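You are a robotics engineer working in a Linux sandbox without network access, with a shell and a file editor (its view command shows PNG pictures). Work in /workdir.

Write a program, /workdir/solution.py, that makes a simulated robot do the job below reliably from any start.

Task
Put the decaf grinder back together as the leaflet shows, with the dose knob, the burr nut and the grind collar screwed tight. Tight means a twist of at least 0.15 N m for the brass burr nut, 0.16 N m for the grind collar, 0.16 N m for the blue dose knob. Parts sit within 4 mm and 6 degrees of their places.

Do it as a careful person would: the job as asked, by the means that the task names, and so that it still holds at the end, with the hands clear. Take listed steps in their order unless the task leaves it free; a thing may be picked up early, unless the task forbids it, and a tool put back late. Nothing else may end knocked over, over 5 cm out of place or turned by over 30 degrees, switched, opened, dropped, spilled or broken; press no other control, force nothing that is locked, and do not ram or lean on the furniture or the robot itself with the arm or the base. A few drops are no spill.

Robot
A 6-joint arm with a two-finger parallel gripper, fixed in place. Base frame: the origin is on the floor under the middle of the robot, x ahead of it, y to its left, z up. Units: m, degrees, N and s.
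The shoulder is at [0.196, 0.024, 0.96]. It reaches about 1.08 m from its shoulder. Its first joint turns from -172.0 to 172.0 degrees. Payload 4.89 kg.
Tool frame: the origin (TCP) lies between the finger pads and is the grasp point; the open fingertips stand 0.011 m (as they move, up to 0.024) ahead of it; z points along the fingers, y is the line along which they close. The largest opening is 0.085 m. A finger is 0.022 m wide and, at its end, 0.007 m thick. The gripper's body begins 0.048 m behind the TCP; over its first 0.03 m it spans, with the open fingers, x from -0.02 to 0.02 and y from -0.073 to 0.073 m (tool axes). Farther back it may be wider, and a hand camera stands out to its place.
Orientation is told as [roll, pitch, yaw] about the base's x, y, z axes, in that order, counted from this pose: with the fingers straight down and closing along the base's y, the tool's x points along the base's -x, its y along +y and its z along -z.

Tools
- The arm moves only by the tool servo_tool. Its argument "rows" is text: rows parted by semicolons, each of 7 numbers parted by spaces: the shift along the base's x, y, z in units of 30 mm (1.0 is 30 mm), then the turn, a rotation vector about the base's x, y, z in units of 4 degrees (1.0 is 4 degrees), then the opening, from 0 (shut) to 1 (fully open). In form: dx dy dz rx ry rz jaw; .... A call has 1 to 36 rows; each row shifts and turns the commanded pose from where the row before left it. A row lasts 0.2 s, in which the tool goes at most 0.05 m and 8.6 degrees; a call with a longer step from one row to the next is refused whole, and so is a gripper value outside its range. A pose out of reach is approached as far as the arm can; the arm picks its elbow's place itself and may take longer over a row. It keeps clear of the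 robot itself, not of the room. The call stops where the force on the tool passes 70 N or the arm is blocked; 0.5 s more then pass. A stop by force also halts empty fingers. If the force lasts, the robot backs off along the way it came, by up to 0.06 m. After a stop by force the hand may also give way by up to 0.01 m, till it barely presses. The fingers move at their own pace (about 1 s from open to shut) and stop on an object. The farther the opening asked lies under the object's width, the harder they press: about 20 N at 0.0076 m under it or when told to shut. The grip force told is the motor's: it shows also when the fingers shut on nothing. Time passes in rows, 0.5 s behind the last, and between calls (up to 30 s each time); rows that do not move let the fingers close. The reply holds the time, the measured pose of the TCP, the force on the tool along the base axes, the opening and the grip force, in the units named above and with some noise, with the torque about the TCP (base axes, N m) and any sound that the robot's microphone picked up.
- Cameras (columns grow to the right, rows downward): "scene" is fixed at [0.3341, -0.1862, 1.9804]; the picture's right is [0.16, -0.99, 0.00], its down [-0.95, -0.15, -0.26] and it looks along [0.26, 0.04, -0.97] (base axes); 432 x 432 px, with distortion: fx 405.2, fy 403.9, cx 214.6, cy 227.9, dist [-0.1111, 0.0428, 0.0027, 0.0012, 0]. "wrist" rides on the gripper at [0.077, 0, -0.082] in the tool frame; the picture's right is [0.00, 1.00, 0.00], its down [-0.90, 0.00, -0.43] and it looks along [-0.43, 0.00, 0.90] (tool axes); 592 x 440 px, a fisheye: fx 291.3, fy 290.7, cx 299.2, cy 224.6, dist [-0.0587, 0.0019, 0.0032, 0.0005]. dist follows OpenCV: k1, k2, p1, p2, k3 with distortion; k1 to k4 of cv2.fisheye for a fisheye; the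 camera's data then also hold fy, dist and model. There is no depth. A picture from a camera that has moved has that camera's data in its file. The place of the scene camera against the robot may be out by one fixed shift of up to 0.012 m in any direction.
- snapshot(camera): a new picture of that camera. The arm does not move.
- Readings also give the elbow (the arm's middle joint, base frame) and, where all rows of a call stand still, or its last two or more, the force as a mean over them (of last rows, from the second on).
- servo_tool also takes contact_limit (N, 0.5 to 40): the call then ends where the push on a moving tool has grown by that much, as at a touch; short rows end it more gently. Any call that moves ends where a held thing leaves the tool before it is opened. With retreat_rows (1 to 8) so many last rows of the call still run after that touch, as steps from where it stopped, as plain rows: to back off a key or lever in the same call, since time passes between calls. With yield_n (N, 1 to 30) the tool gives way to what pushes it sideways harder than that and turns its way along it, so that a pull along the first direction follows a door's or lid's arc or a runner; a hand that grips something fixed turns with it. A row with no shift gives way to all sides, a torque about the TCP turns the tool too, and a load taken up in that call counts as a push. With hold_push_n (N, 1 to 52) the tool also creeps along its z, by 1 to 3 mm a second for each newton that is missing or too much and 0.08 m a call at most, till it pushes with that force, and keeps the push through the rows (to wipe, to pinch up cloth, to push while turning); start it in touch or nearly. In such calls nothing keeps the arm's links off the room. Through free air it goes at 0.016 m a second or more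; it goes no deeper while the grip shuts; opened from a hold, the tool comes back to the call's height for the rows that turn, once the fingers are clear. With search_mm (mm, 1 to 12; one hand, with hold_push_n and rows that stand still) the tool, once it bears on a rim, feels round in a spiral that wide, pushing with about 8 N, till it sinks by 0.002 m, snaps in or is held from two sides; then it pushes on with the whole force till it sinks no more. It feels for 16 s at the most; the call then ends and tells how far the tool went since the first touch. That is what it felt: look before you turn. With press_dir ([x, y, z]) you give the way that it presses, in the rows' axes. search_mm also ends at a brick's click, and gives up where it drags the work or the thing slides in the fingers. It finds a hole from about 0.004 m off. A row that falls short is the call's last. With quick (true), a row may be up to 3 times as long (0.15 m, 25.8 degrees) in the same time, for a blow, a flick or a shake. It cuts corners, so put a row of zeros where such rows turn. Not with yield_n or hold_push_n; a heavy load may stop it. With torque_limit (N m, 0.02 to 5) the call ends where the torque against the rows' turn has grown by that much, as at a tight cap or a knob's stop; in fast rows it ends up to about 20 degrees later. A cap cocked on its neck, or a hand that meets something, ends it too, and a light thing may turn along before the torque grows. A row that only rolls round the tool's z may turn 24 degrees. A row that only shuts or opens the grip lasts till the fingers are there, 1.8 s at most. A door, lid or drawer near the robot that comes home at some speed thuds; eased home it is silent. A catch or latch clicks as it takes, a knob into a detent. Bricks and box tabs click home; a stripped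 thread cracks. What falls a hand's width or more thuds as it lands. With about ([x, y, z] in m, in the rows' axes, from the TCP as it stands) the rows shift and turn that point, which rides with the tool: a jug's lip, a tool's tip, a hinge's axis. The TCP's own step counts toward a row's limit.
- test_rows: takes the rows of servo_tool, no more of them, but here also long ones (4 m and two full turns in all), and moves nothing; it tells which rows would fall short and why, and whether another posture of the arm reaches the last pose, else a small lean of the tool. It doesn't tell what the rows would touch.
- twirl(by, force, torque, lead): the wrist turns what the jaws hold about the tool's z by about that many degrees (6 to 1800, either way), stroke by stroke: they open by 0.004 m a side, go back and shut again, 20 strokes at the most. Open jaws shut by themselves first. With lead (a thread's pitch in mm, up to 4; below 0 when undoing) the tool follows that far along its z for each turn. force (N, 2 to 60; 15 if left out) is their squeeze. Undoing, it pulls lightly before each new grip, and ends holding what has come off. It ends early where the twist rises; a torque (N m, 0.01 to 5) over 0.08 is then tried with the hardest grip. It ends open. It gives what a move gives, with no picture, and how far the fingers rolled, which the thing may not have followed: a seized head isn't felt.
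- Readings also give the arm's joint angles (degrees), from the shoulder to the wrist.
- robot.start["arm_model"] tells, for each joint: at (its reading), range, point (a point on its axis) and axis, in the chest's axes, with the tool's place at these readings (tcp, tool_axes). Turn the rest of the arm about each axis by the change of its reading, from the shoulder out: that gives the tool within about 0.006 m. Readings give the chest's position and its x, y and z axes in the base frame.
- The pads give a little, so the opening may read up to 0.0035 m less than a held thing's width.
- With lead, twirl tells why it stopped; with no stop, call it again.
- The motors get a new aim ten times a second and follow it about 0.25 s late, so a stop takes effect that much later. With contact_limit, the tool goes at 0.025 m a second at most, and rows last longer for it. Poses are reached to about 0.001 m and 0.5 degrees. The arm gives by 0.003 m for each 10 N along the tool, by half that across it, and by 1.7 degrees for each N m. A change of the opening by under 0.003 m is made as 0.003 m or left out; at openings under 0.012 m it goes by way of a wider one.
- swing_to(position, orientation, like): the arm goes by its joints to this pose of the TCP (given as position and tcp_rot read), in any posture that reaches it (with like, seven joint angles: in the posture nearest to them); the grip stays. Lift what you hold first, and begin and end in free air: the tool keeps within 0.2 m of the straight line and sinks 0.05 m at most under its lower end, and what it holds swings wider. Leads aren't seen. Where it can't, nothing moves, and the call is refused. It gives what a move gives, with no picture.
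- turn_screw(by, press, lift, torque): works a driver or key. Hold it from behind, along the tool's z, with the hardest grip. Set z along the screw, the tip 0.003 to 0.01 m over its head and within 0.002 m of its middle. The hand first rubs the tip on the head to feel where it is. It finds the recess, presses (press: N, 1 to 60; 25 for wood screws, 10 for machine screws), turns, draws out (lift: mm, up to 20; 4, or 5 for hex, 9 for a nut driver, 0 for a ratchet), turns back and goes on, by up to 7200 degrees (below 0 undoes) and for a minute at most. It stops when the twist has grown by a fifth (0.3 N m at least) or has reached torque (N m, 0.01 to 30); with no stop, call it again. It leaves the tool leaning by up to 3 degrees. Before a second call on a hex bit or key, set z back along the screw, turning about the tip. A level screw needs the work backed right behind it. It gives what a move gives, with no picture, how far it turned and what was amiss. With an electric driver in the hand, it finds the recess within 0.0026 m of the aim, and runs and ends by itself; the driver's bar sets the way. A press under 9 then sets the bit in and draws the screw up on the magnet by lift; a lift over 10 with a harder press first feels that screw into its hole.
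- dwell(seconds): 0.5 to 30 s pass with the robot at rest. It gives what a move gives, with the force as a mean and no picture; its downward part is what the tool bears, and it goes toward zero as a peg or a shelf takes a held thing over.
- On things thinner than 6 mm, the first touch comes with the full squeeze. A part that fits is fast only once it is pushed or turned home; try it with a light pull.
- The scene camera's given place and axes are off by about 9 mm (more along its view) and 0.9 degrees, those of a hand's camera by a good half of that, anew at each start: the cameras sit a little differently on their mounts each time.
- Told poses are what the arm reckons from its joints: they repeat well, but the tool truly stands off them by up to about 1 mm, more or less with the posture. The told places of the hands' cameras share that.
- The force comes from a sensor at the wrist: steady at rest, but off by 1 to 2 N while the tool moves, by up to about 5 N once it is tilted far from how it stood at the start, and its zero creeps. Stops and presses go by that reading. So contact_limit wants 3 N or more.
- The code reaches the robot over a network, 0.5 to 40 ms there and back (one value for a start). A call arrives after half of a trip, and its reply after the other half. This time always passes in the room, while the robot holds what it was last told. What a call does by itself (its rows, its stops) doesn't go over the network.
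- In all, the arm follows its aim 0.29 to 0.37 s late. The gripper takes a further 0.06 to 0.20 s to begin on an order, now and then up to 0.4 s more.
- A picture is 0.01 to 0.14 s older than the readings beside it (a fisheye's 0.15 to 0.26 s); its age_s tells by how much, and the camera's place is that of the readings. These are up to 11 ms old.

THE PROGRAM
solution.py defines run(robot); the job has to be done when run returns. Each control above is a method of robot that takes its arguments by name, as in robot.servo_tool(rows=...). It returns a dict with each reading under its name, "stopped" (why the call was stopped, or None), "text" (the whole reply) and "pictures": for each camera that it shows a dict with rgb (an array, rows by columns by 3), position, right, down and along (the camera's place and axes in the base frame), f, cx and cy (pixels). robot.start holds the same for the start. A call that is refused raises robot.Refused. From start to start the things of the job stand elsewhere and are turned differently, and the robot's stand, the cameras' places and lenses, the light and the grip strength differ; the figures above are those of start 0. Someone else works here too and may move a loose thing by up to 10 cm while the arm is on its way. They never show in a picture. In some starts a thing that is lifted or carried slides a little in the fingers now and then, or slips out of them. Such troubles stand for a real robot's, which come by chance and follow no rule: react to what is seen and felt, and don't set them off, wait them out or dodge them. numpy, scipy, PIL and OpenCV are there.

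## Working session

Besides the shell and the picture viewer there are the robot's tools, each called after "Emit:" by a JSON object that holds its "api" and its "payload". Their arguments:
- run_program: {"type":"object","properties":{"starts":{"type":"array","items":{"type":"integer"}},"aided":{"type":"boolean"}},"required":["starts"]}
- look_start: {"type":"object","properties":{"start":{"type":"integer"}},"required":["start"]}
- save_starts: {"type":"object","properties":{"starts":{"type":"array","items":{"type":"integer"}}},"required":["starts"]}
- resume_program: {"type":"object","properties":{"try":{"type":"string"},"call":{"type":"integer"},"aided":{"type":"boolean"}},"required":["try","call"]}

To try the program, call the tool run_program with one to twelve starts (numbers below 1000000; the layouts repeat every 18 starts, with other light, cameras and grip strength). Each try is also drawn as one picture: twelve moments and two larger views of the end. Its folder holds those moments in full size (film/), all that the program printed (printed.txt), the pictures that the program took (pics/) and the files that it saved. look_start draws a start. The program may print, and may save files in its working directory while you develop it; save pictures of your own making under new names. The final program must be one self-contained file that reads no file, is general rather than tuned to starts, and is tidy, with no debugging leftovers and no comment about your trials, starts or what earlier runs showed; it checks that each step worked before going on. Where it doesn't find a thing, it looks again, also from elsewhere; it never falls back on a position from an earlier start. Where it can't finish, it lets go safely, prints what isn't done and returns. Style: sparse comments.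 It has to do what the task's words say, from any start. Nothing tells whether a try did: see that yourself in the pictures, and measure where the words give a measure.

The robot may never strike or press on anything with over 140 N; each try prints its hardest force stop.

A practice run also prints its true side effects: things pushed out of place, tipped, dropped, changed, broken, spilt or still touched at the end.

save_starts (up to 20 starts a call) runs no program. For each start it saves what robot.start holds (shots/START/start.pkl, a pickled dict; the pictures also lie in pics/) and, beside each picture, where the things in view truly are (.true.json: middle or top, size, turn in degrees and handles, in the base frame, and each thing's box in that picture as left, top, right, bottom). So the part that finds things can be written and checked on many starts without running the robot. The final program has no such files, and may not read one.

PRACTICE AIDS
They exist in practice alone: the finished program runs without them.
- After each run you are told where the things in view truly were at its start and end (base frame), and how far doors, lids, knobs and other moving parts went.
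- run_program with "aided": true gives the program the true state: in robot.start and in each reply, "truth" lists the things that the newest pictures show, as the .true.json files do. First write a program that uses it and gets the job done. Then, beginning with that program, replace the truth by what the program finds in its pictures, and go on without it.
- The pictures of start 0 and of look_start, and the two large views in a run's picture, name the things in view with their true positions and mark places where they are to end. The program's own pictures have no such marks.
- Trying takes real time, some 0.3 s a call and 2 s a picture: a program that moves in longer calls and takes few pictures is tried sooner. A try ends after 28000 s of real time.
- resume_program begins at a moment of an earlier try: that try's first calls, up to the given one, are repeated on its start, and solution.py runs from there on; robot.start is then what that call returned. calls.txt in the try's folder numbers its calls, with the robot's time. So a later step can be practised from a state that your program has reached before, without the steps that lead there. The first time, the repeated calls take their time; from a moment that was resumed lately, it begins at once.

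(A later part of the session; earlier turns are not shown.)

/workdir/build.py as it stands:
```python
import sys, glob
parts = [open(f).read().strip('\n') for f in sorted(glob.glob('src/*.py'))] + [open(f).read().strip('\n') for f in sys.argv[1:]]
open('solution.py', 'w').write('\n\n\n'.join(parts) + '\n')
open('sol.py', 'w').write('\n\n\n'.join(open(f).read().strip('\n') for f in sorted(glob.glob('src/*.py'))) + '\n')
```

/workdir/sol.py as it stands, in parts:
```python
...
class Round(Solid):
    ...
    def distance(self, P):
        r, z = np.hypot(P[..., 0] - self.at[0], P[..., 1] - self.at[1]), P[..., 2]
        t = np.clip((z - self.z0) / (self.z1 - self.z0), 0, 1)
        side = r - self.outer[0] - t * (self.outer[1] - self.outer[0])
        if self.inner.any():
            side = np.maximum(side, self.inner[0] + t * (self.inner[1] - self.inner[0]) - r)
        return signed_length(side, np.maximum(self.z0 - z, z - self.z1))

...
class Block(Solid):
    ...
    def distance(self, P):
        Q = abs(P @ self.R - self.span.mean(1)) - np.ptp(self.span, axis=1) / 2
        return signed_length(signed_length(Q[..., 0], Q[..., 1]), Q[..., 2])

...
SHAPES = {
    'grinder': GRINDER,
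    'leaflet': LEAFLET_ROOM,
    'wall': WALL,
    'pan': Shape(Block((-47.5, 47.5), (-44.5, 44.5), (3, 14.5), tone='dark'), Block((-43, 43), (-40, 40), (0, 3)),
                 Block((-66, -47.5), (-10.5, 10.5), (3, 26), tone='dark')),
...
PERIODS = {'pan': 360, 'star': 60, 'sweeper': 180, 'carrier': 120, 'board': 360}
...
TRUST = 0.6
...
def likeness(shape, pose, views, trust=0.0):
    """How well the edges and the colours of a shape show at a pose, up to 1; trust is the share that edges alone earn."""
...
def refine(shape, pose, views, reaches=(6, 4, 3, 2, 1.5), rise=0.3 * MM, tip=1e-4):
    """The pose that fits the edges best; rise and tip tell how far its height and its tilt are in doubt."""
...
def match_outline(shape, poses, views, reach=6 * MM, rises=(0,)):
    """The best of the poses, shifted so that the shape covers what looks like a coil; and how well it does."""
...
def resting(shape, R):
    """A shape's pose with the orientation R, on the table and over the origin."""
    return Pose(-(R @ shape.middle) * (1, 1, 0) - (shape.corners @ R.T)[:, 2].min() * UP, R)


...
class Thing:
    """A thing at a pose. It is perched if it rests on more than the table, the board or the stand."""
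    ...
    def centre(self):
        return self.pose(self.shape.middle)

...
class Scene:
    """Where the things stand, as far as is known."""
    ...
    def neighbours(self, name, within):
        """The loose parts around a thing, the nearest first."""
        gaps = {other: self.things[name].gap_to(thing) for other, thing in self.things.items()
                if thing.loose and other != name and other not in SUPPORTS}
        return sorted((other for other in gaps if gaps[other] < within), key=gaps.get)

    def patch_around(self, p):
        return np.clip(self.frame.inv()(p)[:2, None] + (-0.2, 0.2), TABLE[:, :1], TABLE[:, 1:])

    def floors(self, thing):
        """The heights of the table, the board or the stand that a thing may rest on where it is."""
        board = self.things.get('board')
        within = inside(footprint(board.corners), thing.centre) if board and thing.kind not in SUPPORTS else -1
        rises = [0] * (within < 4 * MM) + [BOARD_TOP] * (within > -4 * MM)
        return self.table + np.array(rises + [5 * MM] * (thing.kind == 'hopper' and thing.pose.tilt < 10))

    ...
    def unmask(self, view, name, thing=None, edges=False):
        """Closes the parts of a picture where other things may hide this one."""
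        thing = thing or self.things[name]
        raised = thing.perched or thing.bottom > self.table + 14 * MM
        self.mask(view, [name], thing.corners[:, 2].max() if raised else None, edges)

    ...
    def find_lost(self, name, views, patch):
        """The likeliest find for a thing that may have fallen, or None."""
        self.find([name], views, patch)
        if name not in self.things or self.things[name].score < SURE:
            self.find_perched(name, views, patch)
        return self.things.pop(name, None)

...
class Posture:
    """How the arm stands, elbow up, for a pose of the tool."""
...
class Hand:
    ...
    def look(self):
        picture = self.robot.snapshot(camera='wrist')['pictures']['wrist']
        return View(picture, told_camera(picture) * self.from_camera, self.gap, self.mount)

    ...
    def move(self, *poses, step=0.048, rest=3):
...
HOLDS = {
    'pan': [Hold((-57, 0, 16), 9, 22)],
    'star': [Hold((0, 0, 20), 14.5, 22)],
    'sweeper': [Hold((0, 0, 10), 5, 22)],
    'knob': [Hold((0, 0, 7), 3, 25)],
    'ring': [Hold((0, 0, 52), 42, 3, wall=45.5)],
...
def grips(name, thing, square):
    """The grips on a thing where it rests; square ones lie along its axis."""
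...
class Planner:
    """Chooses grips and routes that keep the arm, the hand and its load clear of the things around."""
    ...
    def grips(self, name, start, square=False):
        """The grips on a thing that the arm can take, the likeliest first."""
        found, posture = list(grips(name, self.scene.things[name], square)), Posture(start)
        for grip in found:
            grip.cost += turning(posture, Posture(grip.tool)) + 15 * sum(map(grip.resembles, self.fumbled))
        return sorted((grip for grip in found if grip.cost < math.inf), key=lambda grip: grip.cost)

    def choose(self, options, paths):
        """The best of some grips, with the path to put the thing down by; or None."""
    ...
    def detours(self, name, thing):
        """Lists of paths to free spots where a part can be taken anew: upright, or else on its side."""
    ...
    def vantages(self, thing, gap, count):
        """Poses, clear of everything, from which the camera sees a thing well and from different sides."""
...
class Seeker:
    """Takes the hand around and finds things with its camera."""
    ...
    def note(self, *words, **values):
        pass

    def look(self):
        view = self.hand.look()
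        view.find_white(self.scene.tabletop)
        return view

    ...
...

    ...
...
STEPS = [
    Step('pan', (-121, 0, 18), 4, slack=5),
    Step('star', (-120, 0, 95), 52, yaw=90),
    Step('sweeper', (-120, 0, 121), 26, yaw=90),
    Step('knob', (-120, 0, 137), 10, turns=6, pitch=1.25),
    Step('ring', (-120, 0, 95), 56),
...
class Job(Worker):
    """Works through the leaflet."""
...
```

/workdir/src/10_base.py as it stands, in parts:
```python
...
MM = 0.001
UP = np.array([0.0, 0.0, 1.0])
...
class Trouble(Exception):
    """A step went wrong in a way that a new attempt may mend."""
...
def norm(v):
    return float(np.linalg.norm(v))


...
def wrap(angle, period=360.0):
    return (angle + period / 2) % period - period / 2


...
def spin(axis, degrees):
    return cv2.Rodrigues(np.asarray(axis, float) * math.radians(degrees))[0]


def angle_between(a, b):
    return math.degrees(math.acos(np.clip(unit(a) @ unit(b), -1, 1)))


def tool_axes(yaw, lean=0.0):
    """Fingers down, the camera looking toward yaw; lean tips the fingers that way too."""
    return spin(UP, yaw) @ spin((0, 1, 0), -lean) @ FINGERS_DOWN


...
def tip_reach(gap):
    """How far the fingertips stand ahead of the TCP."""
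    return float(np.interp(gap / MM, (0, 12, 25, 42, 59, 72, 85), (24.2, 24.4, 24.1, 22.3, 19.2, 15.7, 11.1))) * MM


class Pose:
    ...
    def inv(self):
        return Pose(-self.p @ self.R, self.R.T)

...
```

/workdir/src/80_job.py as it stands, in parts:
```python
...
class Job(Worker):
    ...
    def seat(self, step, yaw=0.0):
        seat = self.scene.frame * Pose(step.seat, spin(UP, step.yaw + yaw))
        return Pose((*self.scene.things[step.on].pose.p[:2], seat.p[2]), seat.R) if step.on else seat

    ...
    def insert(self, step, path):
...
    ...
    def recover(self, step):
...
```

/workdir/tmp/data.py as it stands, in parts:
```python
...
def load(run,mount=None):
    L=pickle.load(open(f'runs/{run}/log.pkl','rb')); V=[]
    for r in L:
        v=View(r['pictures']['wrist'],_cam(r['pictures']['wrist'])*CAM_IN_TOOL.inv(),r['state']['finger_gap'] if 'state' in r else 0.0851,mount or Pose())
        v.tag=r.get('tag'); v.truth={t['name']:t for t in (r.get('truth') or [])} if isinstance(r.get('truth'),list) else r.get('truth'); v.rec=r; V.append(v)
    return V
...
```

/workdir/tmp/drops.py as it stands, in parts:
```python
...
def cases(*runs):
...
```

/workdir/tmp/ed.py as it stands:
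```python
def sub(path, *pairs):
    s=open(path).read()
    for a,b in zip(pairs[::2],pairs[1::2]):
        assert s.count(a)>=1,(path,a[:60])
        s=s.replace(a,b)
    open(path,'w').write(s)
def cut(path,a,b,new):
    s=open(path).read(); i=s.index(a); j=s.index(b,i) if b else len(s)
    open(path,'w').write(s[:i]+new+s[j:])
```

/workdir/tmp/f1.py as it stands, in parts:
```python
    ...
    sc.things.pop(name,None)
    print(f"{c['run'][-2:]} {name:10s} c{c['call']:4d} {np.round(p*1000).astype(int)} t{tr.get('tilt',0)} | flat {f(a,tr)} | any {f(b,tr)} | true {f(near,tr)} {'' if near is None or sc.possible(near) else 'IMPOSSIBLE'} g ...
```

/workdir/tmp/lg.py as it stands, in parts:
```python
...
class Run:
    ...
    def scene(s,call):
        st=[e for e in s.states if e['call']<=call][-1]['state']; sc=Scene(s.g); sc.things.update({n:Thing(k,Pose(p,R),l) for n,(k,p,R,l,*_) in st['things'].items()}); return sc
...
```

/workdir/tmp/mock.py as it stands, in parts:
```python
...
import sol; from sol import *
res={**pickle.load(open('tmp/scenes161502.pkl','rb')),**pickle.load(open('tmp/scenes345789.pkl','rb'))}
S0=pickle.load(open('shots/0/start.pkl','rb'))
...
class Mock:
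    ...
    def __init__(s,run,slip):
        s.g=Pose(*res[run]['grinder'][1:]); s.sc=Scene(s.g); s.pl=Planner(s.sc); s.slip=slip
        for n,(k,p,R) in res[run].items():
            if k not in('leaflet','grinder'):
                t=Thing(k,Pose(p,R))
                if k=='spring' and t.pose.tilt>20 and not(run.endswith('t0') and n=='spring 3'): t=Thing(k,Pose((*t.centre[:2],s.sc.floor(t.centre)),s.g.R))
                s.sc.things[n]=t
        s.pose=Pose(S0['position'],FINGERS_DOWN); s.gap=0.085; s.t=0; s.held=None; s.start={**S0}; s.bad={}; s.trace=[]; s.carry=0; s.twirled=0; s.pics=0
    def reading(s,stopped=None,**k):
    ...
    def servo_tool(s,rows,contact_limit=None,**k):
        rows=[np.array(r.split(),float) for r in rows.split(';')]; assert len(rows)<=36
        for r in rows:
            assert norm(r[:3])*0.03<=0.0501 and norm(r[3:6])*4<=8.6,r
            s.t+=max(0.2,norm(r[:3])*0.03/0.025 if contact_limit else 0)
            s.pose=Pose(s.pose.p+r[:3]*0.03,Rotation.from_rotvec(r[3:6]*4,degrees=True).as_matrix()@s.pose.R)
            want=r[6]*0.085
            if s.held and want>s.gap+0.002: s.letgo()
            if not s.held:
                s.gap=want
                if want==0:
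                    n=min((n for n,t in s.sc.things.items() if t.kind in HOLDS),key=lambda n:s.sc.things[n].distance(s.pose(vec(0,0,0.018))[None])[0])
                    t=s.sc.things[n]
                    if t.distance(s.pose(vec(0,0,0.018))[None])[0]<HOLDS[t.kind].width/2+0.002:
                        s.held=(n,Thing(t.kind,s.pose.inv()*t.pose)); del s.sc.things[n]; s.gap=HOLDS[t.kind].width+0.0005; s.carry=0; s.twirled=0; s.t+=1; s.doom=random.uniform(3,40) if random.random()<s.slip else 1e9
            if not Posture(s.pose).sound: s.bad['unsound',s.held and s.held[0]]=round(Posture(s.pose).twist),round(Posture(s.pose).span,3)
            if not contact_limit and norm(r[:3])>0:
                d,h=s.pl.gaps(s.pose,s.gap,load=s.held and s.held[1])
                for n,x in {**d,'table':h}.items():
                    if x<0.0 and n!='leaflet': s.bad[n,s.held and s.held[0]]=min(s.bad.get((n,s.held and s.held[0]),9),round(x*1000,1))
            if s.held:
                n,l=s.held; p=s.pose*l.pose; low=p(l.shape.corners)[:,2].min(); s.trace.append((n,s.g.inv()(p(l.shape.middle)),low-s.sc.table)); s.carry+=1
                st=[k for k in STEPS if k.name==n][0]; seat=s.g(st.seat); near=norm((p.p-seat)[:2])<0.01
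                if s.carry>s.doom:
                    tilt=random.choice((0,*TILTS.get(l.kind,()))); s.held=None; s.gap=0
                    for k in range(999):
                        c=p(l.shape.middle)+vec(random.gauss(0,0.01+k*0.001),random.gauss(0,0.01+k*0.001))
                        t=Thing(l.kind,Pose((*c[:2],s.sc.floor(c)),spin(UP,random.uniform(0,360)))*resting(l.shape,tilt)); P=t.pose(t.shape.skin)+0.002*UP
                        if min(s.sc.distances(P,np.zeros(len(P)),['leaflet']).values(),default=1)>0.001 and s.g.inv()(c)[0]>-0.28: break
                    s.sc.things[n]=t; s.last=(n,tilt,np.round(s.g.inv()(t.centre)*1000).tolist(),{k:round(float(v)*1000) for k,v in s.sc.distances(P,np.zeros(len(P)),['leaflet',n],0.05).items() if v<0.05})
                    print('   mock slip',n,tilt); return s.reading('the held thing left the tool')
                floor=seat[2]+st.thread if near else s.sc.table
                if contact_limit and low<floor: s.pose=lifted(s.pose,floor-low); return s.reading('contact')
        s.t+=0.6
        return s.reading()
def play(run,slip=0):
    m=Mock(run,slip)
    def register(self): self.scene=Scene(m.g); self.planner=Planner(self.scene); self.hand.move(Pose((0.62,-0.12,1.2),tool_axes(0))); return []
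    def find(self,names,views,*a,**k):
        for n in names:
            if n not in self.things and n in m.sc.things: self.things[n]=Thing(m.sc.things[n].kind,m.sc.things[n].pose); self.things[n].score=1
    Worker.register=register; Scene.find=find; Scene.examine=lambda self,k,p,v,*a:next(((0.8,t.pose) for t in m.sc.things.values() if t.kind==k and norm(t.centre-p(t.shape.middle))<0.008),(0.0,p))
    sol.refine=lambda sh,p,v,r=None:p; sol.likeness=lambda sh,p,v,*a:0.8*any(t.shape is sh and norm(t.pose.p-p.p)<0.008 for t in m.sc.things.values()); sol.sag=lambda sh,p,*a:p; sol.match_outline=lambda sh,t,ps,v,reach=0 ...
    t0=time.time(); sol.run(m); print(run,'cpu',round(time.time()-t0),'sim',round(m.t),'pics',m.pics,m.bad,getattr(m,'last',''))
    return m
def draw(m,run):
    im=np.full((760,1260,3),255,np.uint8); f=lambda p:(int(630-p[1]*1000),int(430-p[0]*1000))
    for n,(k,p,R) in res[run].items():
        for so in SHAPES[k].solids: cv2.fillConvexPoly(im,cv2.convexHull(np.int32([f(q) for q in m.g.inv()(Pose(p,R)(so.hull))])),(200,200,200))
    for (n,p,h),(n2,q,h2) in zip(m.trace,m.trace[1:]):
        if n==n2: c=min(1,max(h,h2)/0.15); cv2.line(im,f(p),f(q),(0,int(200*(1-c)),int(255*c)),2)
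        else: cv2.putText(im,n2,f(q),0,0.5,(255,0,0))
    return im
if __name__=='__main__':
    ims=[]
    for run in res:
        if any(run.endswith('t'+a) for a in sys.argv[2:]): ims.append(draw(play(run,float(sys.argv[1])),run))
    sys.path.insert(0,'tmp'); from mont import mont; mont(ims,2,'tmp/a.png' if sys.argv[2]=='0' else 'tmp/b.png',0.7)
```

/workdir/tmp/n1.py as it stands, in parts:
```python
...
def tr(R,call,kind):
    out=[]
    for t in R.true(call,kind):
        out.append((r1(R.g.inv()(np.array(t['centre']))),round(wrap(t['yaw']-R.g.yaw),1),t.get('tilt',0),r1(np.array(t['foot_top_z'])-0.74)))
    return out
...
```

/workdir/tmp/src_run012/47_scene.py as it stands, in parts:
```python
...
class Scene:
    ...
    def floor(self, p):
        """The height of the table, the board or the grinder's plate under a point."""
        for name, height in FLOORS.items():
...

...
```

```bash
                views.append(self.look_from(pose))
        return views

    def views_around(self, p):
        return self.views_over(self.scene.frame.inv()(p)[:2] + [(-0.03, -0.09), (0.11, 0), (-0.03, 0.09)], 0.22)

    def views_of(self, thing, count):
        return [self.look_from(pose) for pose in self.planner.vantages(thing, self.hand.span, count)]

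    def survey(self, names):
        views = self.register() + self.views_over(OVERVIEW, 0.28)
        self.scene.find(names, views)

    def sight(self, name, views):
        """The thing as some pictures show it near its known pose; its score is no better than the newest allows."""
        thing = self.scene.things[name]
        for view in views:
            self.scene.unmask(view, name)
        found = self.scene.examine(thing, views if thing.perched or thing.kind == 'spring' else views[-1:], TRUST)
        newest = self.scene.rate(found, views[-1])
        self.note('sight', name, score=found.score, newest=newest, pose=found.pose, old=thing.pose, perched=found.perched)
        found.pose, found.score = found.like(thing.pose), min(found.score, 1.5 * newest)
        return found

    def candidates(self, name, everywhere):
        """One likely find for a thing after another: where it was, around there, and all over the table."""
        scene, views = self.scene, []
        if name in scene.things:
            self.last_seen[name] = scene.things[name].centre
            yield scene.things.pop(name)
        near = self.last_seen.get(name, self.hand.pose.p)
        for shift in (None, (0, 0), (-0.04, 0.04))[:3 if everywhere else 1]:
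            views += self.views_over(OVERVIEW + shift, 0.28) if shift else self.views_around(near)
            for _ in range(3):
                thing = scene.find_lost(name, views, TABLE if shift else scene.patch_around(near))
                self.note('search', name, found=thing and (thing.score, thing.pose.p, thing.pose.tilt, thing.perched))
                if thing is None:
                    break
                thing.perched = True
                yield thing
                scene.phantoms.append(thing)

    def locate(self, name, everywhere=True):
        """Looks closely at the places where a thing may be, until one shows it; returns those pictures, or None.

        If no place on the whole table shows it plainly, the best of them will do.
        """
        things, faint = self.scene.things, []
        for thing in self.candidates(name, everywhere):
            things[name] = thing
            views = self.views_of(thing, 3 if thing.perched or thing.kind == 'spring' else 1)
            things[name] = self.sight(name, views)
            if plainly_seen(things[name]):
                return views
            faint.append(things.pop(name))
        self.scene.phantoms.clear()
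        best = max(faint, key=lambda thing: thing.score, default=None)
        if everywhere and best and best.score > (0.4 if best.kind == 'spring' else 0.2):
            things[name] = best
            return self.views_of(best, 1)
        return None

    def has_strayed(self, name, view):
        """Whether a picture shows the place of a thing without it."""
        thing = self.scene.things[name]
        self.scene.unmask(view, name)
        if view.shows(thinned(thing.corners, 100)).mean() < 0.7 or unit(view.camera.p - thing.centre)[2] < 0.7:
            return False
        score = self.scene.examine(thing, [view], TRUST).score
        self.note('stray', name, score=score)
        return score < 0.2

    def inspect(self, name):
        """Finds a thing, and those of its neighbours that have been moved; returns close pictures of it."""
        things = self.scene.things
        views = self.locate(name)
        if views is None:
            raise Lost(f'the {name} was not found')
        strays = [other for other in self.scene.neighbours(name, 0.18) if self.has_strayed(other, views[-1])]
        for other in strays:
            old = things[other]
            self.locate(other, everywhere=False)
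            things.setdefault(other, old)
        return views


class Worker(Seeker):
    """Picks loose things up and sets them down."""

    @property
    def held(self):
        """Where the load is."""
        return self.hand.pose * self.load.pose

    def holding_at(self, pose):
        """The tool's pose that puts the load at a pose."""
        return pose * self.load.pose.inv()

    def approach(self, grip, views):
        """Brings the open fingers over a thing and takes a last look; returns the tool's pose for the grip."""
        hand, name, hold = self.hand, grip.load.name, grip.load.hold
        thing = self.scene.things[name]
        thing.pose = planned = grip.tool * grip.load.pose
        rise = thing.corners[:, 2].max() + 18 * MM - grip.tool(vec(0, 0, tip_reach(hold.width)))[2]
        distance = rise / -grip.tool.axis[2]
        hand.jaw = grip.opening / FULL_GAP
        found = self.sight(name, [*views, self.look_from(within_reach(backed(grip.tool, distance)))])
        if found.score < 0.4 * thing.score:
            self.planner.fumbled.append(grip)
            raise Trouble('it is not where it was')
        self.scene.things[name] = found
        if norm(found.pose(hold.anchor) - planned(hold.anchor)) > 6 * MM or found.pose.axis @ planned.axis < 0.96:
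            raise Trouble('it does not lie as it did')
        tool = found.pose * grip.load.pose.inv()
        hand.settle(backed(tool, distance), vec(0, 0, 0.02), tolerance=0.7 * MM)
        return tool

    def pick(self, grip, views):
        hand, name, hold = self.hand, grip.load.name, grip.load.hold
        tool = self.approach(grip, views)
        if hand.shift(tool.axis * ((tool.p - hand.pose.p) @ tool.axis), step=5 * MM, rest=1, contact_limit=5):
            if norm(hand.pose.p - tool.p) > 4 * MM:
                self.fumble(grip, 'the fingers met something on their way')
            hand.shift(-1 * MM * tool.axis)
        hand.set_gap(0)
        if not max(hold.width - 4 * MM, hold.width / 2) < hand.gap < hold.width + 4 * MM:
            hand.set_gap(max(grip.opening, hand.gap + 10 * MM))
            self.fumble(grip, 'the fingers missed it')
        view = self.look()
        self.scene.unmask(view, name)
        thing, across = self.scene.things.pop(name), tool.R[:, 1]
        pose = expected = thing.pose.moved(across * ((view.tool.p - tool.p) @ across))
        if thing.kind != 'spring':
            pose = refine(thing.shape, pose, [view], (4, 3, 2, 1.5))
        self.note('gripped', name, pose=pose, old=expected, tool=view.tool)
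        self.load, self.grip_gap = Load(name, view.tool.inv() * pose, hold), hand.gap

    def fumble(self, grip, why):
        """Notes a failed grip; after a few in one place, the thing is not believed to be there."""
        self.planner.fumbled.append(grip)
        if sum(norm(other.tool.p - grip.tool.p) < 0.03 for other in self.planner.fumbled) % 3 == 0:
            self.disbelieve(grip.load.name)
        raise Trouble(why)

    def disbelieve(self, name):
        self.scene.phantoms.append(self.scene.things.pop(name))
        self.last_seen[name] = self.scene.phantoms[-1].centre

    def check_load(self):
        """Looks whether the load has slid in the fingers."""
        load = self.load
        if load.kind != 'spring':
            view = self.look()
            pivot = view.tool(vec(0, 0, tip_reach(self.grip_gap) - 7 * MM))
            pose = sag(load.shape, view.tool * load.pose, view, pivot, view.tool.R[:, 1], load.kind in PERIODS)
            self.note('hover', load.kind, pose=pose, old=view.tool * load.pose)
            load.pose = view.tool.inv() * pose

    def lower(self, goal):
        """Lowers the load until it touches, at most to a little under a pose."""
        self.hand.shift((goal.p[2] - self.held.p[2] - 5 * MM) * UP, step=5 * MM, contact_limit=4)
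        self.check_grip()

    def set_down(self, path):
        self.travel(self.holding_at(path[0]))
        self.check_load()
        self.hand.settle(self.holding_at(path[0]), self.load.pose.p, tolerance=1 * MM)
        self.lower(path[-1])
        self.release(path[-1], loose=True)

    def put_aside(self):
        """Sets the load down on a free spot."""
        for paths in self.planner.detours(self.load.name, Thing(self.load.kind, self.held)):
            path = self.planner.best_path(self.load, self.hand.pose, paths, math.inf, {})[1]
            if path:
                return self.set_down(path)
        raise GiveUp(f'there is no room to put the {self.load.name} down')

    def move_aside(self, name, views):
        """Takes a thing to a free spot; false if it cannot be gripped."""
        options = self.planner.grips(name, self.hand.pose)
        for paths in self.planner.detours(name, self.scene.things[name]):
            choice = self.planner.choose(options, paths)
            if choice:
                self.pick(choice[0], views)
                self.set_down(choice[1])
                return True
        return False

    def release(self, pose, loose):
        load, self.load = self.load, None
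        self.scene.things[load.name] = Thing(load.kind, pose, loose)
        self.withdraw(load.hold.free)

    def withdraw(self, gap):
        self.hand.set_gap(gap)
        self.hand.move(within_reach(backed(self.hand.pose, 0.05)), step=0.02)
E
python3 - <<'E'
import sys; sys.path.insert(0,'tmp')
from ed import *
sub('src/10_base.py','''class GiveUp(Exception):''','''class GiveUp(Exception):''')
sub('src/70_work.py','raise Lost(','raise GiveUp(')
cut('src/80_job.py','    def fetch(self, step):',None,'''    def over_seat(self, step, pose):
        offset = pose.p - self.seat(step).p
        return norm(offset[:2]) < (60 if step.kind == 'pan' else 15) * MM and offset[2] > -8 * MM

    def fetch(self, step):
        """Takes up a part so that it can go to its seat, and returns the path there.

        If need be, the part or a neighbour in the way is first taken to a roomier spot.
        """
        name, planner, moved = step.name, self.planner, []
        for _ in range(6):
            views = self.inspect(name)
            thing = self.scene.things[name]
            if (thing.pose.tilt if step.turns else thing.askew) < 3:
                choice = planner.choose(planner.grips(name, self.hand.pose, square=bool(step.turns)), self.paths(step))
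                if choice:
                    self.pick(choice[0], views)
                    return choice[1]
            if not self.move_aside(name, views):
                others = (other for other in self.scene.neighbours(name, 0.07) if other not in moved)
                moved.append(next((other for other in others if self.move_aside(other, self.inspect(other))), None))
                if moved[-1] is None:
                    break
        self.disbelieve(name)
        raise Trouble('it cannot be gripped where it seems to be')

    def insert(self, step, path):
        """Takes the load along its path and down onto its seat or thread; feels for the way in if it stands proud."""
        hand, goal = self.hand, path[-1]
        if not self.over_seat(step, self.held):
            self.travel(self.holding_at(path[0]))
            self.check_load()
            hand.move(*map(self.holding_at, path[1:-1] or path[:1]), step=0.02, rest=1)
        for reach in (4, 7):
            hand.settle(self.holding_at(path[-2]), self.load.pose.p, (0.6 if self.load.shape.radius > 0.05 else 0.35) * MM)
            self.lower(goal)
            self.note('lowered', step.name, height=self.held.p[2] - goal.p[2], pose=self.held)
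            if self.held.p[2] - goal.p[2] > (1.5 if step.turns else 2.5) * MM:
                hand.send([STILL] * 2, hold_push_n=8, search_mm=reach, press_dir=[0, 0, -1])
                self.check_grip()
                self.note('searched', step.name, height=self.held.p[2] - goal.p[2], pose=self.held)
            miss = self.held.p - goal.p
            if miss[2] < step.slack and norm(miss[:2]) < 5 * MM:
                return
            hand.shift((path[-2].p[2] - self.held.p[2]) * UP, step=0.01, rest=3)
            self.check_grip()
            self.check_load()
        hand.move(*map(self.holding_at, path[-2::-1]), step=0.02)
        raise Trouble('it does not go down on its seat')

    def screw(self, step):
        """Screws the load down until the twist has risen to TIGHT; undoes it if that comes too soon."""
        hand, due, turned = self.hand, step.turns * 360, 0.0
        for force in (20, 20, 30, 40):
            ahead = max(due - turned, 0)
            rolled, why = hand.twirl(by=min(ahead + 400, 1800), force=force, torque=TIGHT,
                                     lead=step.pitch if ahead else 0.1)
            turned += abs(rolled)
            self.note('twirled', step.name, rolled=rolled, why=why, pose=self.held)
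            if 'rose to the torque' in why and turned > due - 400:
                return
        if turned < due - 400:
            hand.twirl(by=-min(turned + 540, 1800), force=40, lead=-step.pitch)
        hand.set_gap(0)
        if hand.shift((step.entry + HOVER) * UP, step=2 * MM, contact_limit=10) and self.gripping:
            self.release(self.seat(step), loose=False)
            raise GiveUp(f'the {step.name} is on its thread but not surely tight')
        raise Trouble('it does not take on its thread')

    def seen_at(self, step, seat, views):
        """The part as some pictures show it at about its seat; None if they don't."""
        shape = SHAPES[step.kind]
        for view in views:
            self.scene.unmask(view, step.name, Thing(step.kind, seat))
        if step.kind == 'spring':
            score = match_outline(shape, [seat], views, reach=3 * MM)[0]
            self.note('seen', step.name, score=score, pose=seat, old=seat)
            return seat if score > (0.62 if len(views) == 1 else 0.45) else None
        fits = [(likeness(shape, pose, views, TRUST), pose) for pose in (seat, refine(shape, seat, views))]
        self.note('seen', step.name, score=fits[1][0], there=fits[0][0], pose=fits[1][1], old=seat)
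        score, pose = fits[fits[1][0] > 1.15 * fits[0][0] or step.name in (k.on for k in STEPS)]
        return pose if score > 0.27 else None

    def confirm(self, step, seat):
        """Looks whether a part that was felt to be home has stayed there."""
        def home(pose):
            turn = wrap(pose.yaw - seat.yaw, PERIODS.get(step.kind, 1))
            return norm(pose.p - seat.p) < step.slack and abs(turn) < 4.5

        things, name = self.scene.things, step.name
        placed, pose = things[name], self.seen_at(step, seat, [self.look()])
        if not (pose and home(pose)):
            pose = self.seen_at(step, seat, self.views_of(placed, 3))
        if pose is None:
            self.last_seen[name] = things.pop(name).centre
            if self.locate(name, everywhere=False) and not home(things[name].pose):
                raise Trouble('it has not stayed on its seat')
            things[name] = placed
        elif home(pose):
            placed.pose = pose
        elif not step.turns:
            things[name] = Thing(step.kind, pose, perched=True)
            raise Trouble('it sits off its place')

    def recover(self, step):
        """Frees the hand after trouble, and notes where a part was lost."""
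        if self.gripping:
            return self.put_aside()
        if self.load is None:
            return self.withdraw(self.hand.span)
        lost, load, self.load = self.held, self.load, None
        self.last_seen[load.name] = lost.p
        if load.name == step.name and self.over_seat(step, lost):
            below = Pose((*lost.p[:2], self.seat(step).p[2] + step.thread), spin(UP, lost.yaw))
            self.scene.things[step.name] = Thing(step.kind, below, perched=True)
        self.withdraw(load.hold.free)

    def fit(self, step):
        """Does a step, starting it anew where it goes wrong."""
        self.planner.fumbled.clear()
        for attempt in range(ATTEMPTS):
            try:
                if attempt:
                    self.recover(step)
                path = self.fetch(step)
                self.insert(step, path)
                if step.turns:
                    self.screw(step)
                seat = Pose(self.seat(step).p, path[-1].R)
                self.release(seat, loose=False)
                return self.confirm(step, seat)
            except (Trouble, self.hand.robot.Refused) as trouble:
                print(f'{step.name}: {trouble}')
        raise GiveUp(f'the {step.name} could not be fitted')

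    def stand_clear(self):
        """Puts down what the hand still holds and takes the hand away from the grinder."""
        with contextlib.suppress(Trouble, GiveUp):
            if self.gripping:
                self.put_aside()
        if self.gripping:
            self.hand.shift(-0.3 * UP, step=5 * MM, contact_limit=4)
            self.release(self.held, loose=True)
        self.load = None
        with contextlib.suppress(Trouble):
            self.travel(within_reach(self.scene.frame * Pose((-0.2, -0.15, 0.42), tool_axes(0))))
''')
sub('src/80_job.py','ATTEMPTS = 8','ATTEMPTS = 10')
sub('src/90_run.py','''job.survey([*SUPPORTS, *(step.name for step in STEPS)], job.register())''','''job.survey([*SUPPORTS, *(step.name for step in STEPS)])''','job.stand_clear(left[0].name if left else None)','job.stand_clear()')
sub('dev/log.py','Worker.note = note','Seeker.note = note','t.pose.R, t.loose) for','t.pose.R, t.loose, t.perched) for','job.unseen = np.zeros(3)','job.last_seen = {}',
'job.scene.things = {n: Thing(k, Pose(p, R), l) for n, (k, p, R, l) in state[\'things\'].items()}','job.scene.things.update({n: Thing(k, Pose(p, R), *l) for n, (k, p, R, *l) in state[\'things\'].items()})',
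'job.stand_clear(left[0].name if left else None)','job.stand_clear()')
E
python3 build.py && python3 -c "import sol"
```

```text
(no output)
```

```bash
cd /workdir; cat tmp/e2.py; python3 - <<'E'
import sys; sys.path.insert(0,'tmp')
from ed import *
cut('src/80_job.py','    def seen_at(self','    def recover(self','''    def at_home(self, step, seat, pose):
        turn = wrap(pose.yaw - seat.yaw, PERIODS.get(step.kind, 1))
        return norm(pose.p - seat.p) < step.slack and abs(turn) < 4.5

    def seen_at(self, step, seat, views):
        """The part's pose if some pictures show it at about its seat."""
        shape = SHAPES[step.kind]
        for view in views:
            self.scene.unmask(view, step.name, Thing(step.kind, seat))
        if step.kind == 'spring':
            score = match_outline(shape, [seat], views, reach=3 * MM)[0]
            self.note('seen', step.name, score=score, pose=seat, old=seat)
            return seat if score > (0.62 if len(views) == 1 else 0.45) else None
        pose = refine(shape, seat, views)
        score, seated = (likeness(shape, k, views, TRUST) for k in (pose, seat))
        self.note('seen', step.name, score=score, there=seated, pose=pose, old=seat)
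        if max(score, seated) < 0.27:
            return None
        return pose if self.at_home(step, seat, pose) or score > 1.15 * seated else seat

    def confirm(self, step, seat):
        """Looks whether a part that was felt to be home has stayed there."""
        things, name = self.scene.things, step.name
        placed, pose = things[name], self.seen_at(step, seat, [self.look()])
        if not (pose and self.at_home(step, seat, pose)):
            pose = self.seen_at(step, seat, self.views_of(placed, 3))
        if pose is None:
            self.last_seen[name] = things.pop(name).centre
            if self.locate(name, everywhere=False) and not self.at_home(step, seat, things[name].pose):
                raise Trouble('it has not stayed on its seat')
            things[name] = placed
        elif self.at_home(step, seat, pose):
            placed.pose = pose
        elif not step.turns:
            things[name] = Thing(step.kind, pose, perched=True)
            raise Trouble('it sits off its place')

''')
E
python3 build.py; python3 -c "
import pickle
r=pickle.load(open('tmp/scenes_new0.pkl','rb')); k=list(r)[0]; print(list(r)); print(r[k].keys()); print(r[k]['pan'])"
```

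```text
# initial survey on logged runs vs truth
import sys,time; sys.path.insert(0,'tmp')
from n1 import *
ALL=[*SUPPORTS,*(s.name for s in STEPS)]
NAMES={v:k for k,v in FULL.items()}; NAMES.update({'peg board':'board','hopper stand':'stand'})
FOUND=[]
_admit=Scene.admit
def admit(self,names,found): FOUND.extend(found); _admit(self,names,found)
Scene.admit=admit
dirs=sorted(sum([glob.glob(f'runs/{n}_start*') for n in sys.argv[2:]],[])); res={}
for i,d in enumerate(dirs):
    if i%2!=int(sys.argv[1]): continue
    R=Run(d); calls=[c for c in sorted(R.views) if c<=R.states[0]['call']][1:]; V=[R.view(c) for c in calls]; T=[]
    for c in calls:
        for t in R.views[c]['truth'] or []:
            if t['name'] in NAMES and not any(k['name']==t['name'] and norm(np.array(k['centre'])-t['centre'])<0.005 for k in T): T.append(t)
    if not T: continue
    sc=Scene(R.g); t0=time.time(); FOUND.clear(); sc.find(ALL,V); o=''
    for n in ALL:
        t=sc.things.get(n); ts=[k for k in T if NAMES[k['name']]==kind_of(n)]
        if t is None: o+=f' {n}:MISSING'; continue
        if not ts: o+=f' {n}:?{t.score:.2f}'; continue
        tr=min(ts,key=lambda k:norm(t.centre-k['centre'])); e=norm(t.centre-tr['centre'])*1000
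        g=max([k.score for k in FOUND if k.kind==t.kind and all(norm(k.centre-q['centre'])>0.025 for q in ts)] or [0])
        bad=e>(21 if n=='carrier' else 3.5) or abs(t.pose.tilt-tr.get('tilt',0))>5
        if bad or t.score<0.48 or g>t.score-0.15: o+=f' {n}:{t.score:.2f}/{g:.2f}'+(f' E{e:.0f} T{t.pose.tilt:.0f}' if bad else '')
    print(d[5:],round(time.time()-t0),o,flush=True); res[d]={n:(t.kind,t.pose.p,t.pose.R) for n,t in sc.things.items()}
pickle.dump(res,open(f'tmp/scenes_new{sys.argv[1]}.pkl','wb'))
['runs/010_start0', 'runs/010_start10', 'runs/010_start3', 'runs/010_start8', 'runs/011_start20', 'runs/011_start23', 'runs/011_start27', 'runs/011_start31', 'runs/012_start38', 'runs/012_start41', 'runs/012_start47', 'runs/012_start51']
dict_keys(['grinder', 'leaflet', 'wall', 'hopper lid', 'burr', 'pan', 'collar', 'hopper', 'board', 'ring', 'carrier', 'star', 'doser lid', 'nut', 'knob', 'guard', 'pin', 'stand', 'sweeper', 'spring 1', 'spring 2', 'spring 3'])
('pan', array([ 0.5031926 , -0.40123036,  0.73896108]), array([[ 2.80002968e-02, -9.99607915e-01,  1.60986082e-10],
       [ 9.99607915e-01,  2.80002968e-02,  1.95520586e-10],
       [-1.99951583e-10,  1.55448328e-10,  1.00000000e+00]]))
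```

```bash
cd /workdir; python3 - <<'E'
import sys; sys.path.insert(0,'tmp')
from ed import *
sub('tmp/mock.py',
"res={**pickle.load(open('tmp/scenes161502.pkl','rb')),**pickle.load(open('tmp/scenes345789.pkl','rb'))}","res={**pickle.load(open('tmp/scenes_new0.pkl','rb')),**pickle.load(open('tmp/scenes_new1.pkl','rb'))}",
"if k not in('leaflet','grinder'):","if k not in('leaflet','grinder','wall'):",
"if k=='spring' and t.pose.tilt>20 and not(run.endswith('t0') and n=='spring 3'): t=Thing(k,Pose((*t.centre[:2],s.sc.floor(t.centre)),s.g.R))","if k=='spring' and t.pose.tilt>20 and t.bottom>s.sc.table+0.004: t=Thing(k,Pose((*t.centre[:2],s.sc.floors(t)[-1]),s.g.R))",
"Pose((*c[:2],s.sc.floor(c)),spin(UP,random.uniform(0,360)))*resting(l.shape,tilt))","Pose((*c[:2],s.sc.floors(Thing('nut',Pose(c)))[-1]),spin(UP,random.uniform(0,360)))*resting(l.shape,spin((0,1,0),tilt)))",
"assert norm(r[:3])*0.03<=0.0501","assert norm(r[:3])*0.03<=0.0501")
cut('tmp/mock.py',"                    n=min((n for n,t in","            if not Posture(s.pose).sound","""                    X=np.stack(np.meshgrid(np.arange(-10,10.1,2)*MM,np.arange(-1,1.001,0.02)*was/2,tip_reach(was-0.012)-np.arange(1,20,2)*MM),-1).reshape(-1,3)
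                    hits={n:X[t.distance(s.pose(X))<0] for n,t in s.sc.things.items() if t.kind in HOLDS}; n=max(hits,key=lambda n:len(hits[n]))
                    t=s.sc.things[n]
                    if len(hits[n]):
                        s.held=(n,Thing(t.kind,s.pose.inv()*t.pose)); del s.sc.things[n]; s.gap=np.ptp(hits[n][:,1])+0.0005; s.carry=0; s.twirled=0; s.t+=1; s.doom=random.uniform(3,40) if random.random()<s.slip else 1e9; s.picks+=1
""")
sub('tmp/mock.py',"                s.gap=want\n","                was,s.gap=s.gap,want\n","s.pics=0","s.pics=0; s.picks=0")
cut('tmp/mock.py',"    def register(self)","def draw(","""    def register(self): self.scene=Scene(m.g); self.planner=Planner(self.scene); self.hand.move(Pose((0.62,-0.12,1.2),tool_axes(0))); return []
    def find(self,names,views,*a,**k):
        for n in names:
            if n not in self.things and n in m.sc.things: self.things[n]=Thing(m.sc.things[n].kind,m.sc.things[n].pose,score=0.9)
    Seeker.register=register; Scene.find=find; Scene.find_perched=lambda *a:None; Scene.mask=lambda *a,**k:None
    Scene.examine=lambda self,th,v,*a:next((Thing(t.kind,t.pose,score=0.9) for t in m.sc.things.values() if t.kind==th.kind and norm(t.centre-th.centre)<0.008),Thing(th.kind,th.pose))
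    sol.refine=lambda sh,p,v,r=None:p; sol.likeness=lambda sh,p,v,*a:0.8*any(t.shape is sh and norm(t.pose.p-p.p)<0.009 for t in m.sc.things.values()); sol.sag=lambda sh,p,*a:p; sol.match_outline=lambda sh,ps,v,reach=0:(sol.likeness(sh,ps[0],v),ps[0])
    t0=time.time(); sol.run(m); print(run,'cpu',round(time.time()-t0),'sim',round(m.t),'pics',m.pics,'picks',m.picks,m.bad,getattr(m,'last',''),flush=True)
    return m
""")
cut('tmp/mock.py',"if __name__",None,"""if __name__=='__main__':
    for i,run in enumerate(res):
        if any(run.endswith('t'+a) or a=='p%d'%(i%2) for a in sys.argv[2:]): random.seed(run+sys.argv[1]); play(run,float(sys.argv[1]))
""")
E
export OMP_NUM_THREADS=1 OPENBLAS_NUM_THREADS=1; (timeout 550 python3 tmp/mock.py 0 0 10 > tmp/o0.txt 2>&1 &  timeout 550 python3 tmp/mock.py 0 3 9 > tmp/o1.txt 2>&1; wait); cat tmp/o0.txt tmp/o1.txt
```

```text
The grinder is assembled.
runs/010_start0 cpu 18 sim 811 pics 96 picks 17 {} 
The grinder is assembled.
runs/010_start10 cpu 19 sim 790 pics 96 picks 17 {} 
The grinder is assembled.
runs/010_start3 cpu 19 sim 794 pics 96 picks 17 {} 
The grinder is assembled.
runs/010_start9 cpu 20 sim 801 pics 96 picks 17 {} 
```

```bash
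cd /workdir; cat > tmp/g1.py <<'E'
# plan grips for the drop cases of run 011 (finder results cached)
import sys,time,os; sys.path.insert(0,'tmp')
from n1 import *
import drops
C=drops.cases('011'); part=int(sys.argv[1]); fn=f'tmp/found{part}.pkl'
cache=pickle.load(open(fn,'rb')) if os.path.exists(fn) else {}
def plan(sc,name):
    job=Job.__new__(Job); job.scene=sc; pl=Planner(sc); step=[s for s in STEPS if s.name==name][0]; t=sc.things[name]
    if step.on and step.on not in sc.things: return 'n/a'
    start=pl.vantages(t,0.03,3)[-1]
    def d(g): return f"lean{angle_between(g.tool.axis,-UP):.0f} slope{math.degrees(math.asin(abs(g.tool.R[2,1]))):.0f} open{(g.opening-g.load.hold.width)*1000:.0f} cost{g.cost:.0f}+{g.strain:.0f}"
    if (t.pose.tilt if step.turns else t.askew)<3:
        c=pl.choose(pl.grips(name,start,bool(step.turns)),job.paths(step))
        if c: return 'direct '+d(c[0])
    o=pl.grips(name,start)
    for paths in pl.detours(name,t):
        c=pl.choose(o,paths)
        if c: return f'detour to {c[1][-1].tilt:.0f} '+d(c[0])
    return f'NONE options {len(o)} feasible {sum(g.strain is not None and g.strain<math.inf for g in o)} nb {sc.neighbours(name,0.07)}'
for i,c in enumerate(C):
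    if i%2!=part or not c['true'] or c['true']['centre'][2]<0.7: continue
    R=c['R']; name=c['name']; tr=c['true']; sc=R.scene(c['call']); sc.things.pop(name,None); key=(c['run'],c['call']); p=R.g.inv()(np.array(tr['centre']))
    if not c['failed'] and tr.get('tilt',0)<3 and p[2]<0.035 and abs(p[1])>0.14: continue
    if key not in cache:
        calls=[k for k in c['views'] if abs(R.g.inv()(R.views[k]['tool'][0])[2])>0.2 and abs(wrap(Pose(*R.views[k]['tool']).yaw-R.g.yaw-180))<2][:3]
        views=[R.view(k) for k in calls]
        if not views: continue
        t=sc.find_lost(name,views,sc.patch_around(np.array(tr['centre'])))
        cache[key]=t and (t.kind,t.pose.p,t.pose.R,t.perched,t.score); pickle.dump(cache,open(fn,'wb'))
    f=cache[key]; t=f and Thing(f[0],Pose(f[1],f[2]),perched=f[3],score=f[4])
    head=f"{c['run'][-2:]} {name:10s} c{c['call']:4d} {np.round(p*1000).astype(int)} t{tr.get('tilt',0)}"
    if not t or norm(t.centre-tr['centre'])>0.02: print(head,'not found',t and round(t.score,2),flush=True); continue
    sc.things[name]=t; t0=time.time()
    try: r=plan(sc,name)
    except Trouble as e: r=str(e)
    print(head,f'| {t.score:.2f} t{t.pose.tilt:.0f} |',r,f'{time.time()-t0:.0f}s',flush=True)
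E
export OMP_NUM_THREADS=1 OPENBLAS_NUM_THREADS=1; (timeout 570 python3 tmp/g1.py 0 > tmp/o0.txt 2>&1 &  timeout 570 python3 tmp/g1.py 1 > tmp/o1.txt 2>&1; wait); cat tmp/o0.txt tmp/o1.txt | sort -k2,2
```

```text
20 burr       c 493 [-15 115  13] t0 | 0.69 t0 | direct lean15 slope0 open14 cost4+0 1s
22 burr       c 509 [ 17  44 201] t0 | 0.59 t0 | direct lean0 slope0 open14 cost0+0 0s
26 burr       c 323 [-73 134  13] t0 | 0.75 t0 | direct lean0 slope0 open14 cost0+0 0s
30 burr       c 312 [-80  -3 188] t30 | 0.68 t30 | detour to 0 lean30 slope0 open14 cost4+0 1s
32 burr       c 271 [-85 104  31] t2 | 0.70 t0 | direct lean0 slope0 open14 cost0+0 0s
22 carrier    c 948 [ 1 98 27] t0 not found 0.64
26 carrier    c 762 [39 98 32] t70 not found None
31 carrier    c 614 [130 124  28] t0 | 0.53 t0 | direct lean0 slope0 open14 cost1+5 2s
31 collar     c 693 [  2 152  30] t0 not found None
22 doser lid  c 471 [-146 -134   15] t0 | 0.83 t0 | direct lean0 slope0 open14 cost0+0 0s
20 hopper     c1023 [ 106 -150   42] t50 | 0.68 t50 | detour to 0 lean43 slope33 open14 cost16+0 1s
26 hopper     c1001 [179 -82  38] t61 | 0.51 t61 | detour to 60 lean20 slope13 open14 cost45+1 3s
27 hopper lid c 799 [ 115 -104   29] t8 | 0.71 t8 | detour to 0 lean17 slope8 open14 cost6+1 1s
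32 hopper     c 654 [  85 -108   51] t0 | 0.74 t0 | direct lean0 slope0 open14 cost0+0 1s
23 knob       c  93 [41 85 14] t90 | 0.60 t90 | detour to 90 lean47 slope15 open7 cost20+13 3s
26 knob       c 183 [-128   22  107] t90 | 0.41 t90 | NONE options 348 feasible 0 nb [] 1s
27 knob       c 218 [-145   56   32] t43 not found None
30 knob       c 201 [-232  118    7] t180 | 0.84 t0 | direct lean0 slope0 open14 cost1+0 0s
31 knob       c 128 [-59 102   8] t0 | 0.86 t0 | detour to 0 lean15 slope0 open14 cost6+6 2s
32 knob       c 143 [-199   98   12] t154 | 0.71 t0 | direct lean0 slope0 open14 cost1+6 0s
22 nut        c 604 [-113  378    7] t0 | 0.84 t0 | direct lean0 slope0 open14 cost0+0 0s
27 nut        c 404 [-122 -139    8] t0 | 0.58 t0 | direct lean0 slope0 open14 cost0+0 0s
30 nut        c 402 [-75  91   7] t180 | 0.77 t0 | detour to 0 lean15 slope0 open7 cost11+11 4s
31 nut        c 366 [ -9  20 182] t90 not found 0.48
32 nut        c 359 [-11  10 177] t180 | 0.63 t0 | detour to 0 lean0 slope0 open14 cost7+6 2s
20 pin        c 988 [-256  214    7] t90 | 0.57 t90 | direct lean52 slope0 open14 cost11+2 1s
26 pin        c 912 [  57 -147    7] t90 | 0.61 t90 | direct lean45 slope0 open14 cost12+2 1s
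30 pin        c 903 [-19 -93   8] t90 not found None
32 pin        c 613 [ -8 103   8] t90 | 0.64 t90 | direct lean52 slope0 open14 cost12+0 1s
20 ring       c 223 [-118   27  127] t33 not found None
26 ring       c 272 [-257 -220   31] t180 | 0.57 t0 | direct lean0 slope0 open14 cost0+0 1s
31 ring       c 189 [-169 -104   44] t17 | 0.49 t17 | detour to 0 lean15 slope0 open14 cost4+0 1s
32 ring       c 183 [-164 -112   41] t12 | 0.53 t12 | detour to 0 lean12 slope12 open14 cost4+0 1s
20 spring 3   c 816 [-50  -8 196] t0 not found 0.5
22 spring 1   c 686 [40 73 26] t0 | 0.68 t90 | NONE options 72 feasible 0 nb ['carrier'] 1s
22 spring 2   c 711 [-14 293   6] t90 | 0.61 t90 | direct lean45 slope0 open7 cost16+6 1s
22 spring 3   c 790 [ -85 -318    6] t90 | 0.53 t90 | direct lean45 slope0 open14 cost12+0 1s
26 spring 1   c 413 [112 311   6] t90 not found 0.44
26 spring 3   c 552 [-41 -19 196] t0 not found 0.56
27 spring 1   c 447 [40 69 27] t0 | 0.68 t90 | NONE options 68 feasible 0 nb [] 1s
27 spring 3   c 509 [ -47 -208    7] t90 | 0.43 t90 | direct lean52 slope0 open14 cost12+0 1s
30 spring 1   c 426 [ 82 155   7] t90 | 0.62 t90 | direct lean45 slope0 open14 cost13+1 1s
30 spring 3   c 517 [-238   51    7] t90 not found 0.51
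31 spring 1   c 427 [ 43   8 197] t0 | 0.65 t90 | NONE options 192 feasible 0 nb [] 2s
31 spring 2   c 499 [-76  84   9] t0 | 0.68 t0 | direct lean60 slope0 open14 cost20+7 3s
31 spring 3   c 526 [-189  220   15] t90 | 0.59 t90 | direct lean52 slope0 open14 cost11+7 1s
30 star       c  79 [ -72 -139   14] t0 | 0.60 t0 | direct lean0 slope0 open14 cost0+0 0s
20 sweeper    c 114 [-140 -112   11] t90 | 0.69 t89 | NONE options 210 feasible 29 nb ['guard'] 1s
26 sweeper    c 157 [-120    0  129] t0 not found None
27 sweeper    c 107 [-163 -118   12] t90 | 0.61 t89 | NONE options 276 feasible 53 nb [] 1s
30 sweeper    c 111 [-210 -140   12] t90 | 0.61 t88 | NONE options 290 feasible 64 nb [] 1s
32 sweeper    c 105 [-215  -24    9] t0 | 0.72 t0 | direct lean15 slope0 open14 cost4+0 1s
```

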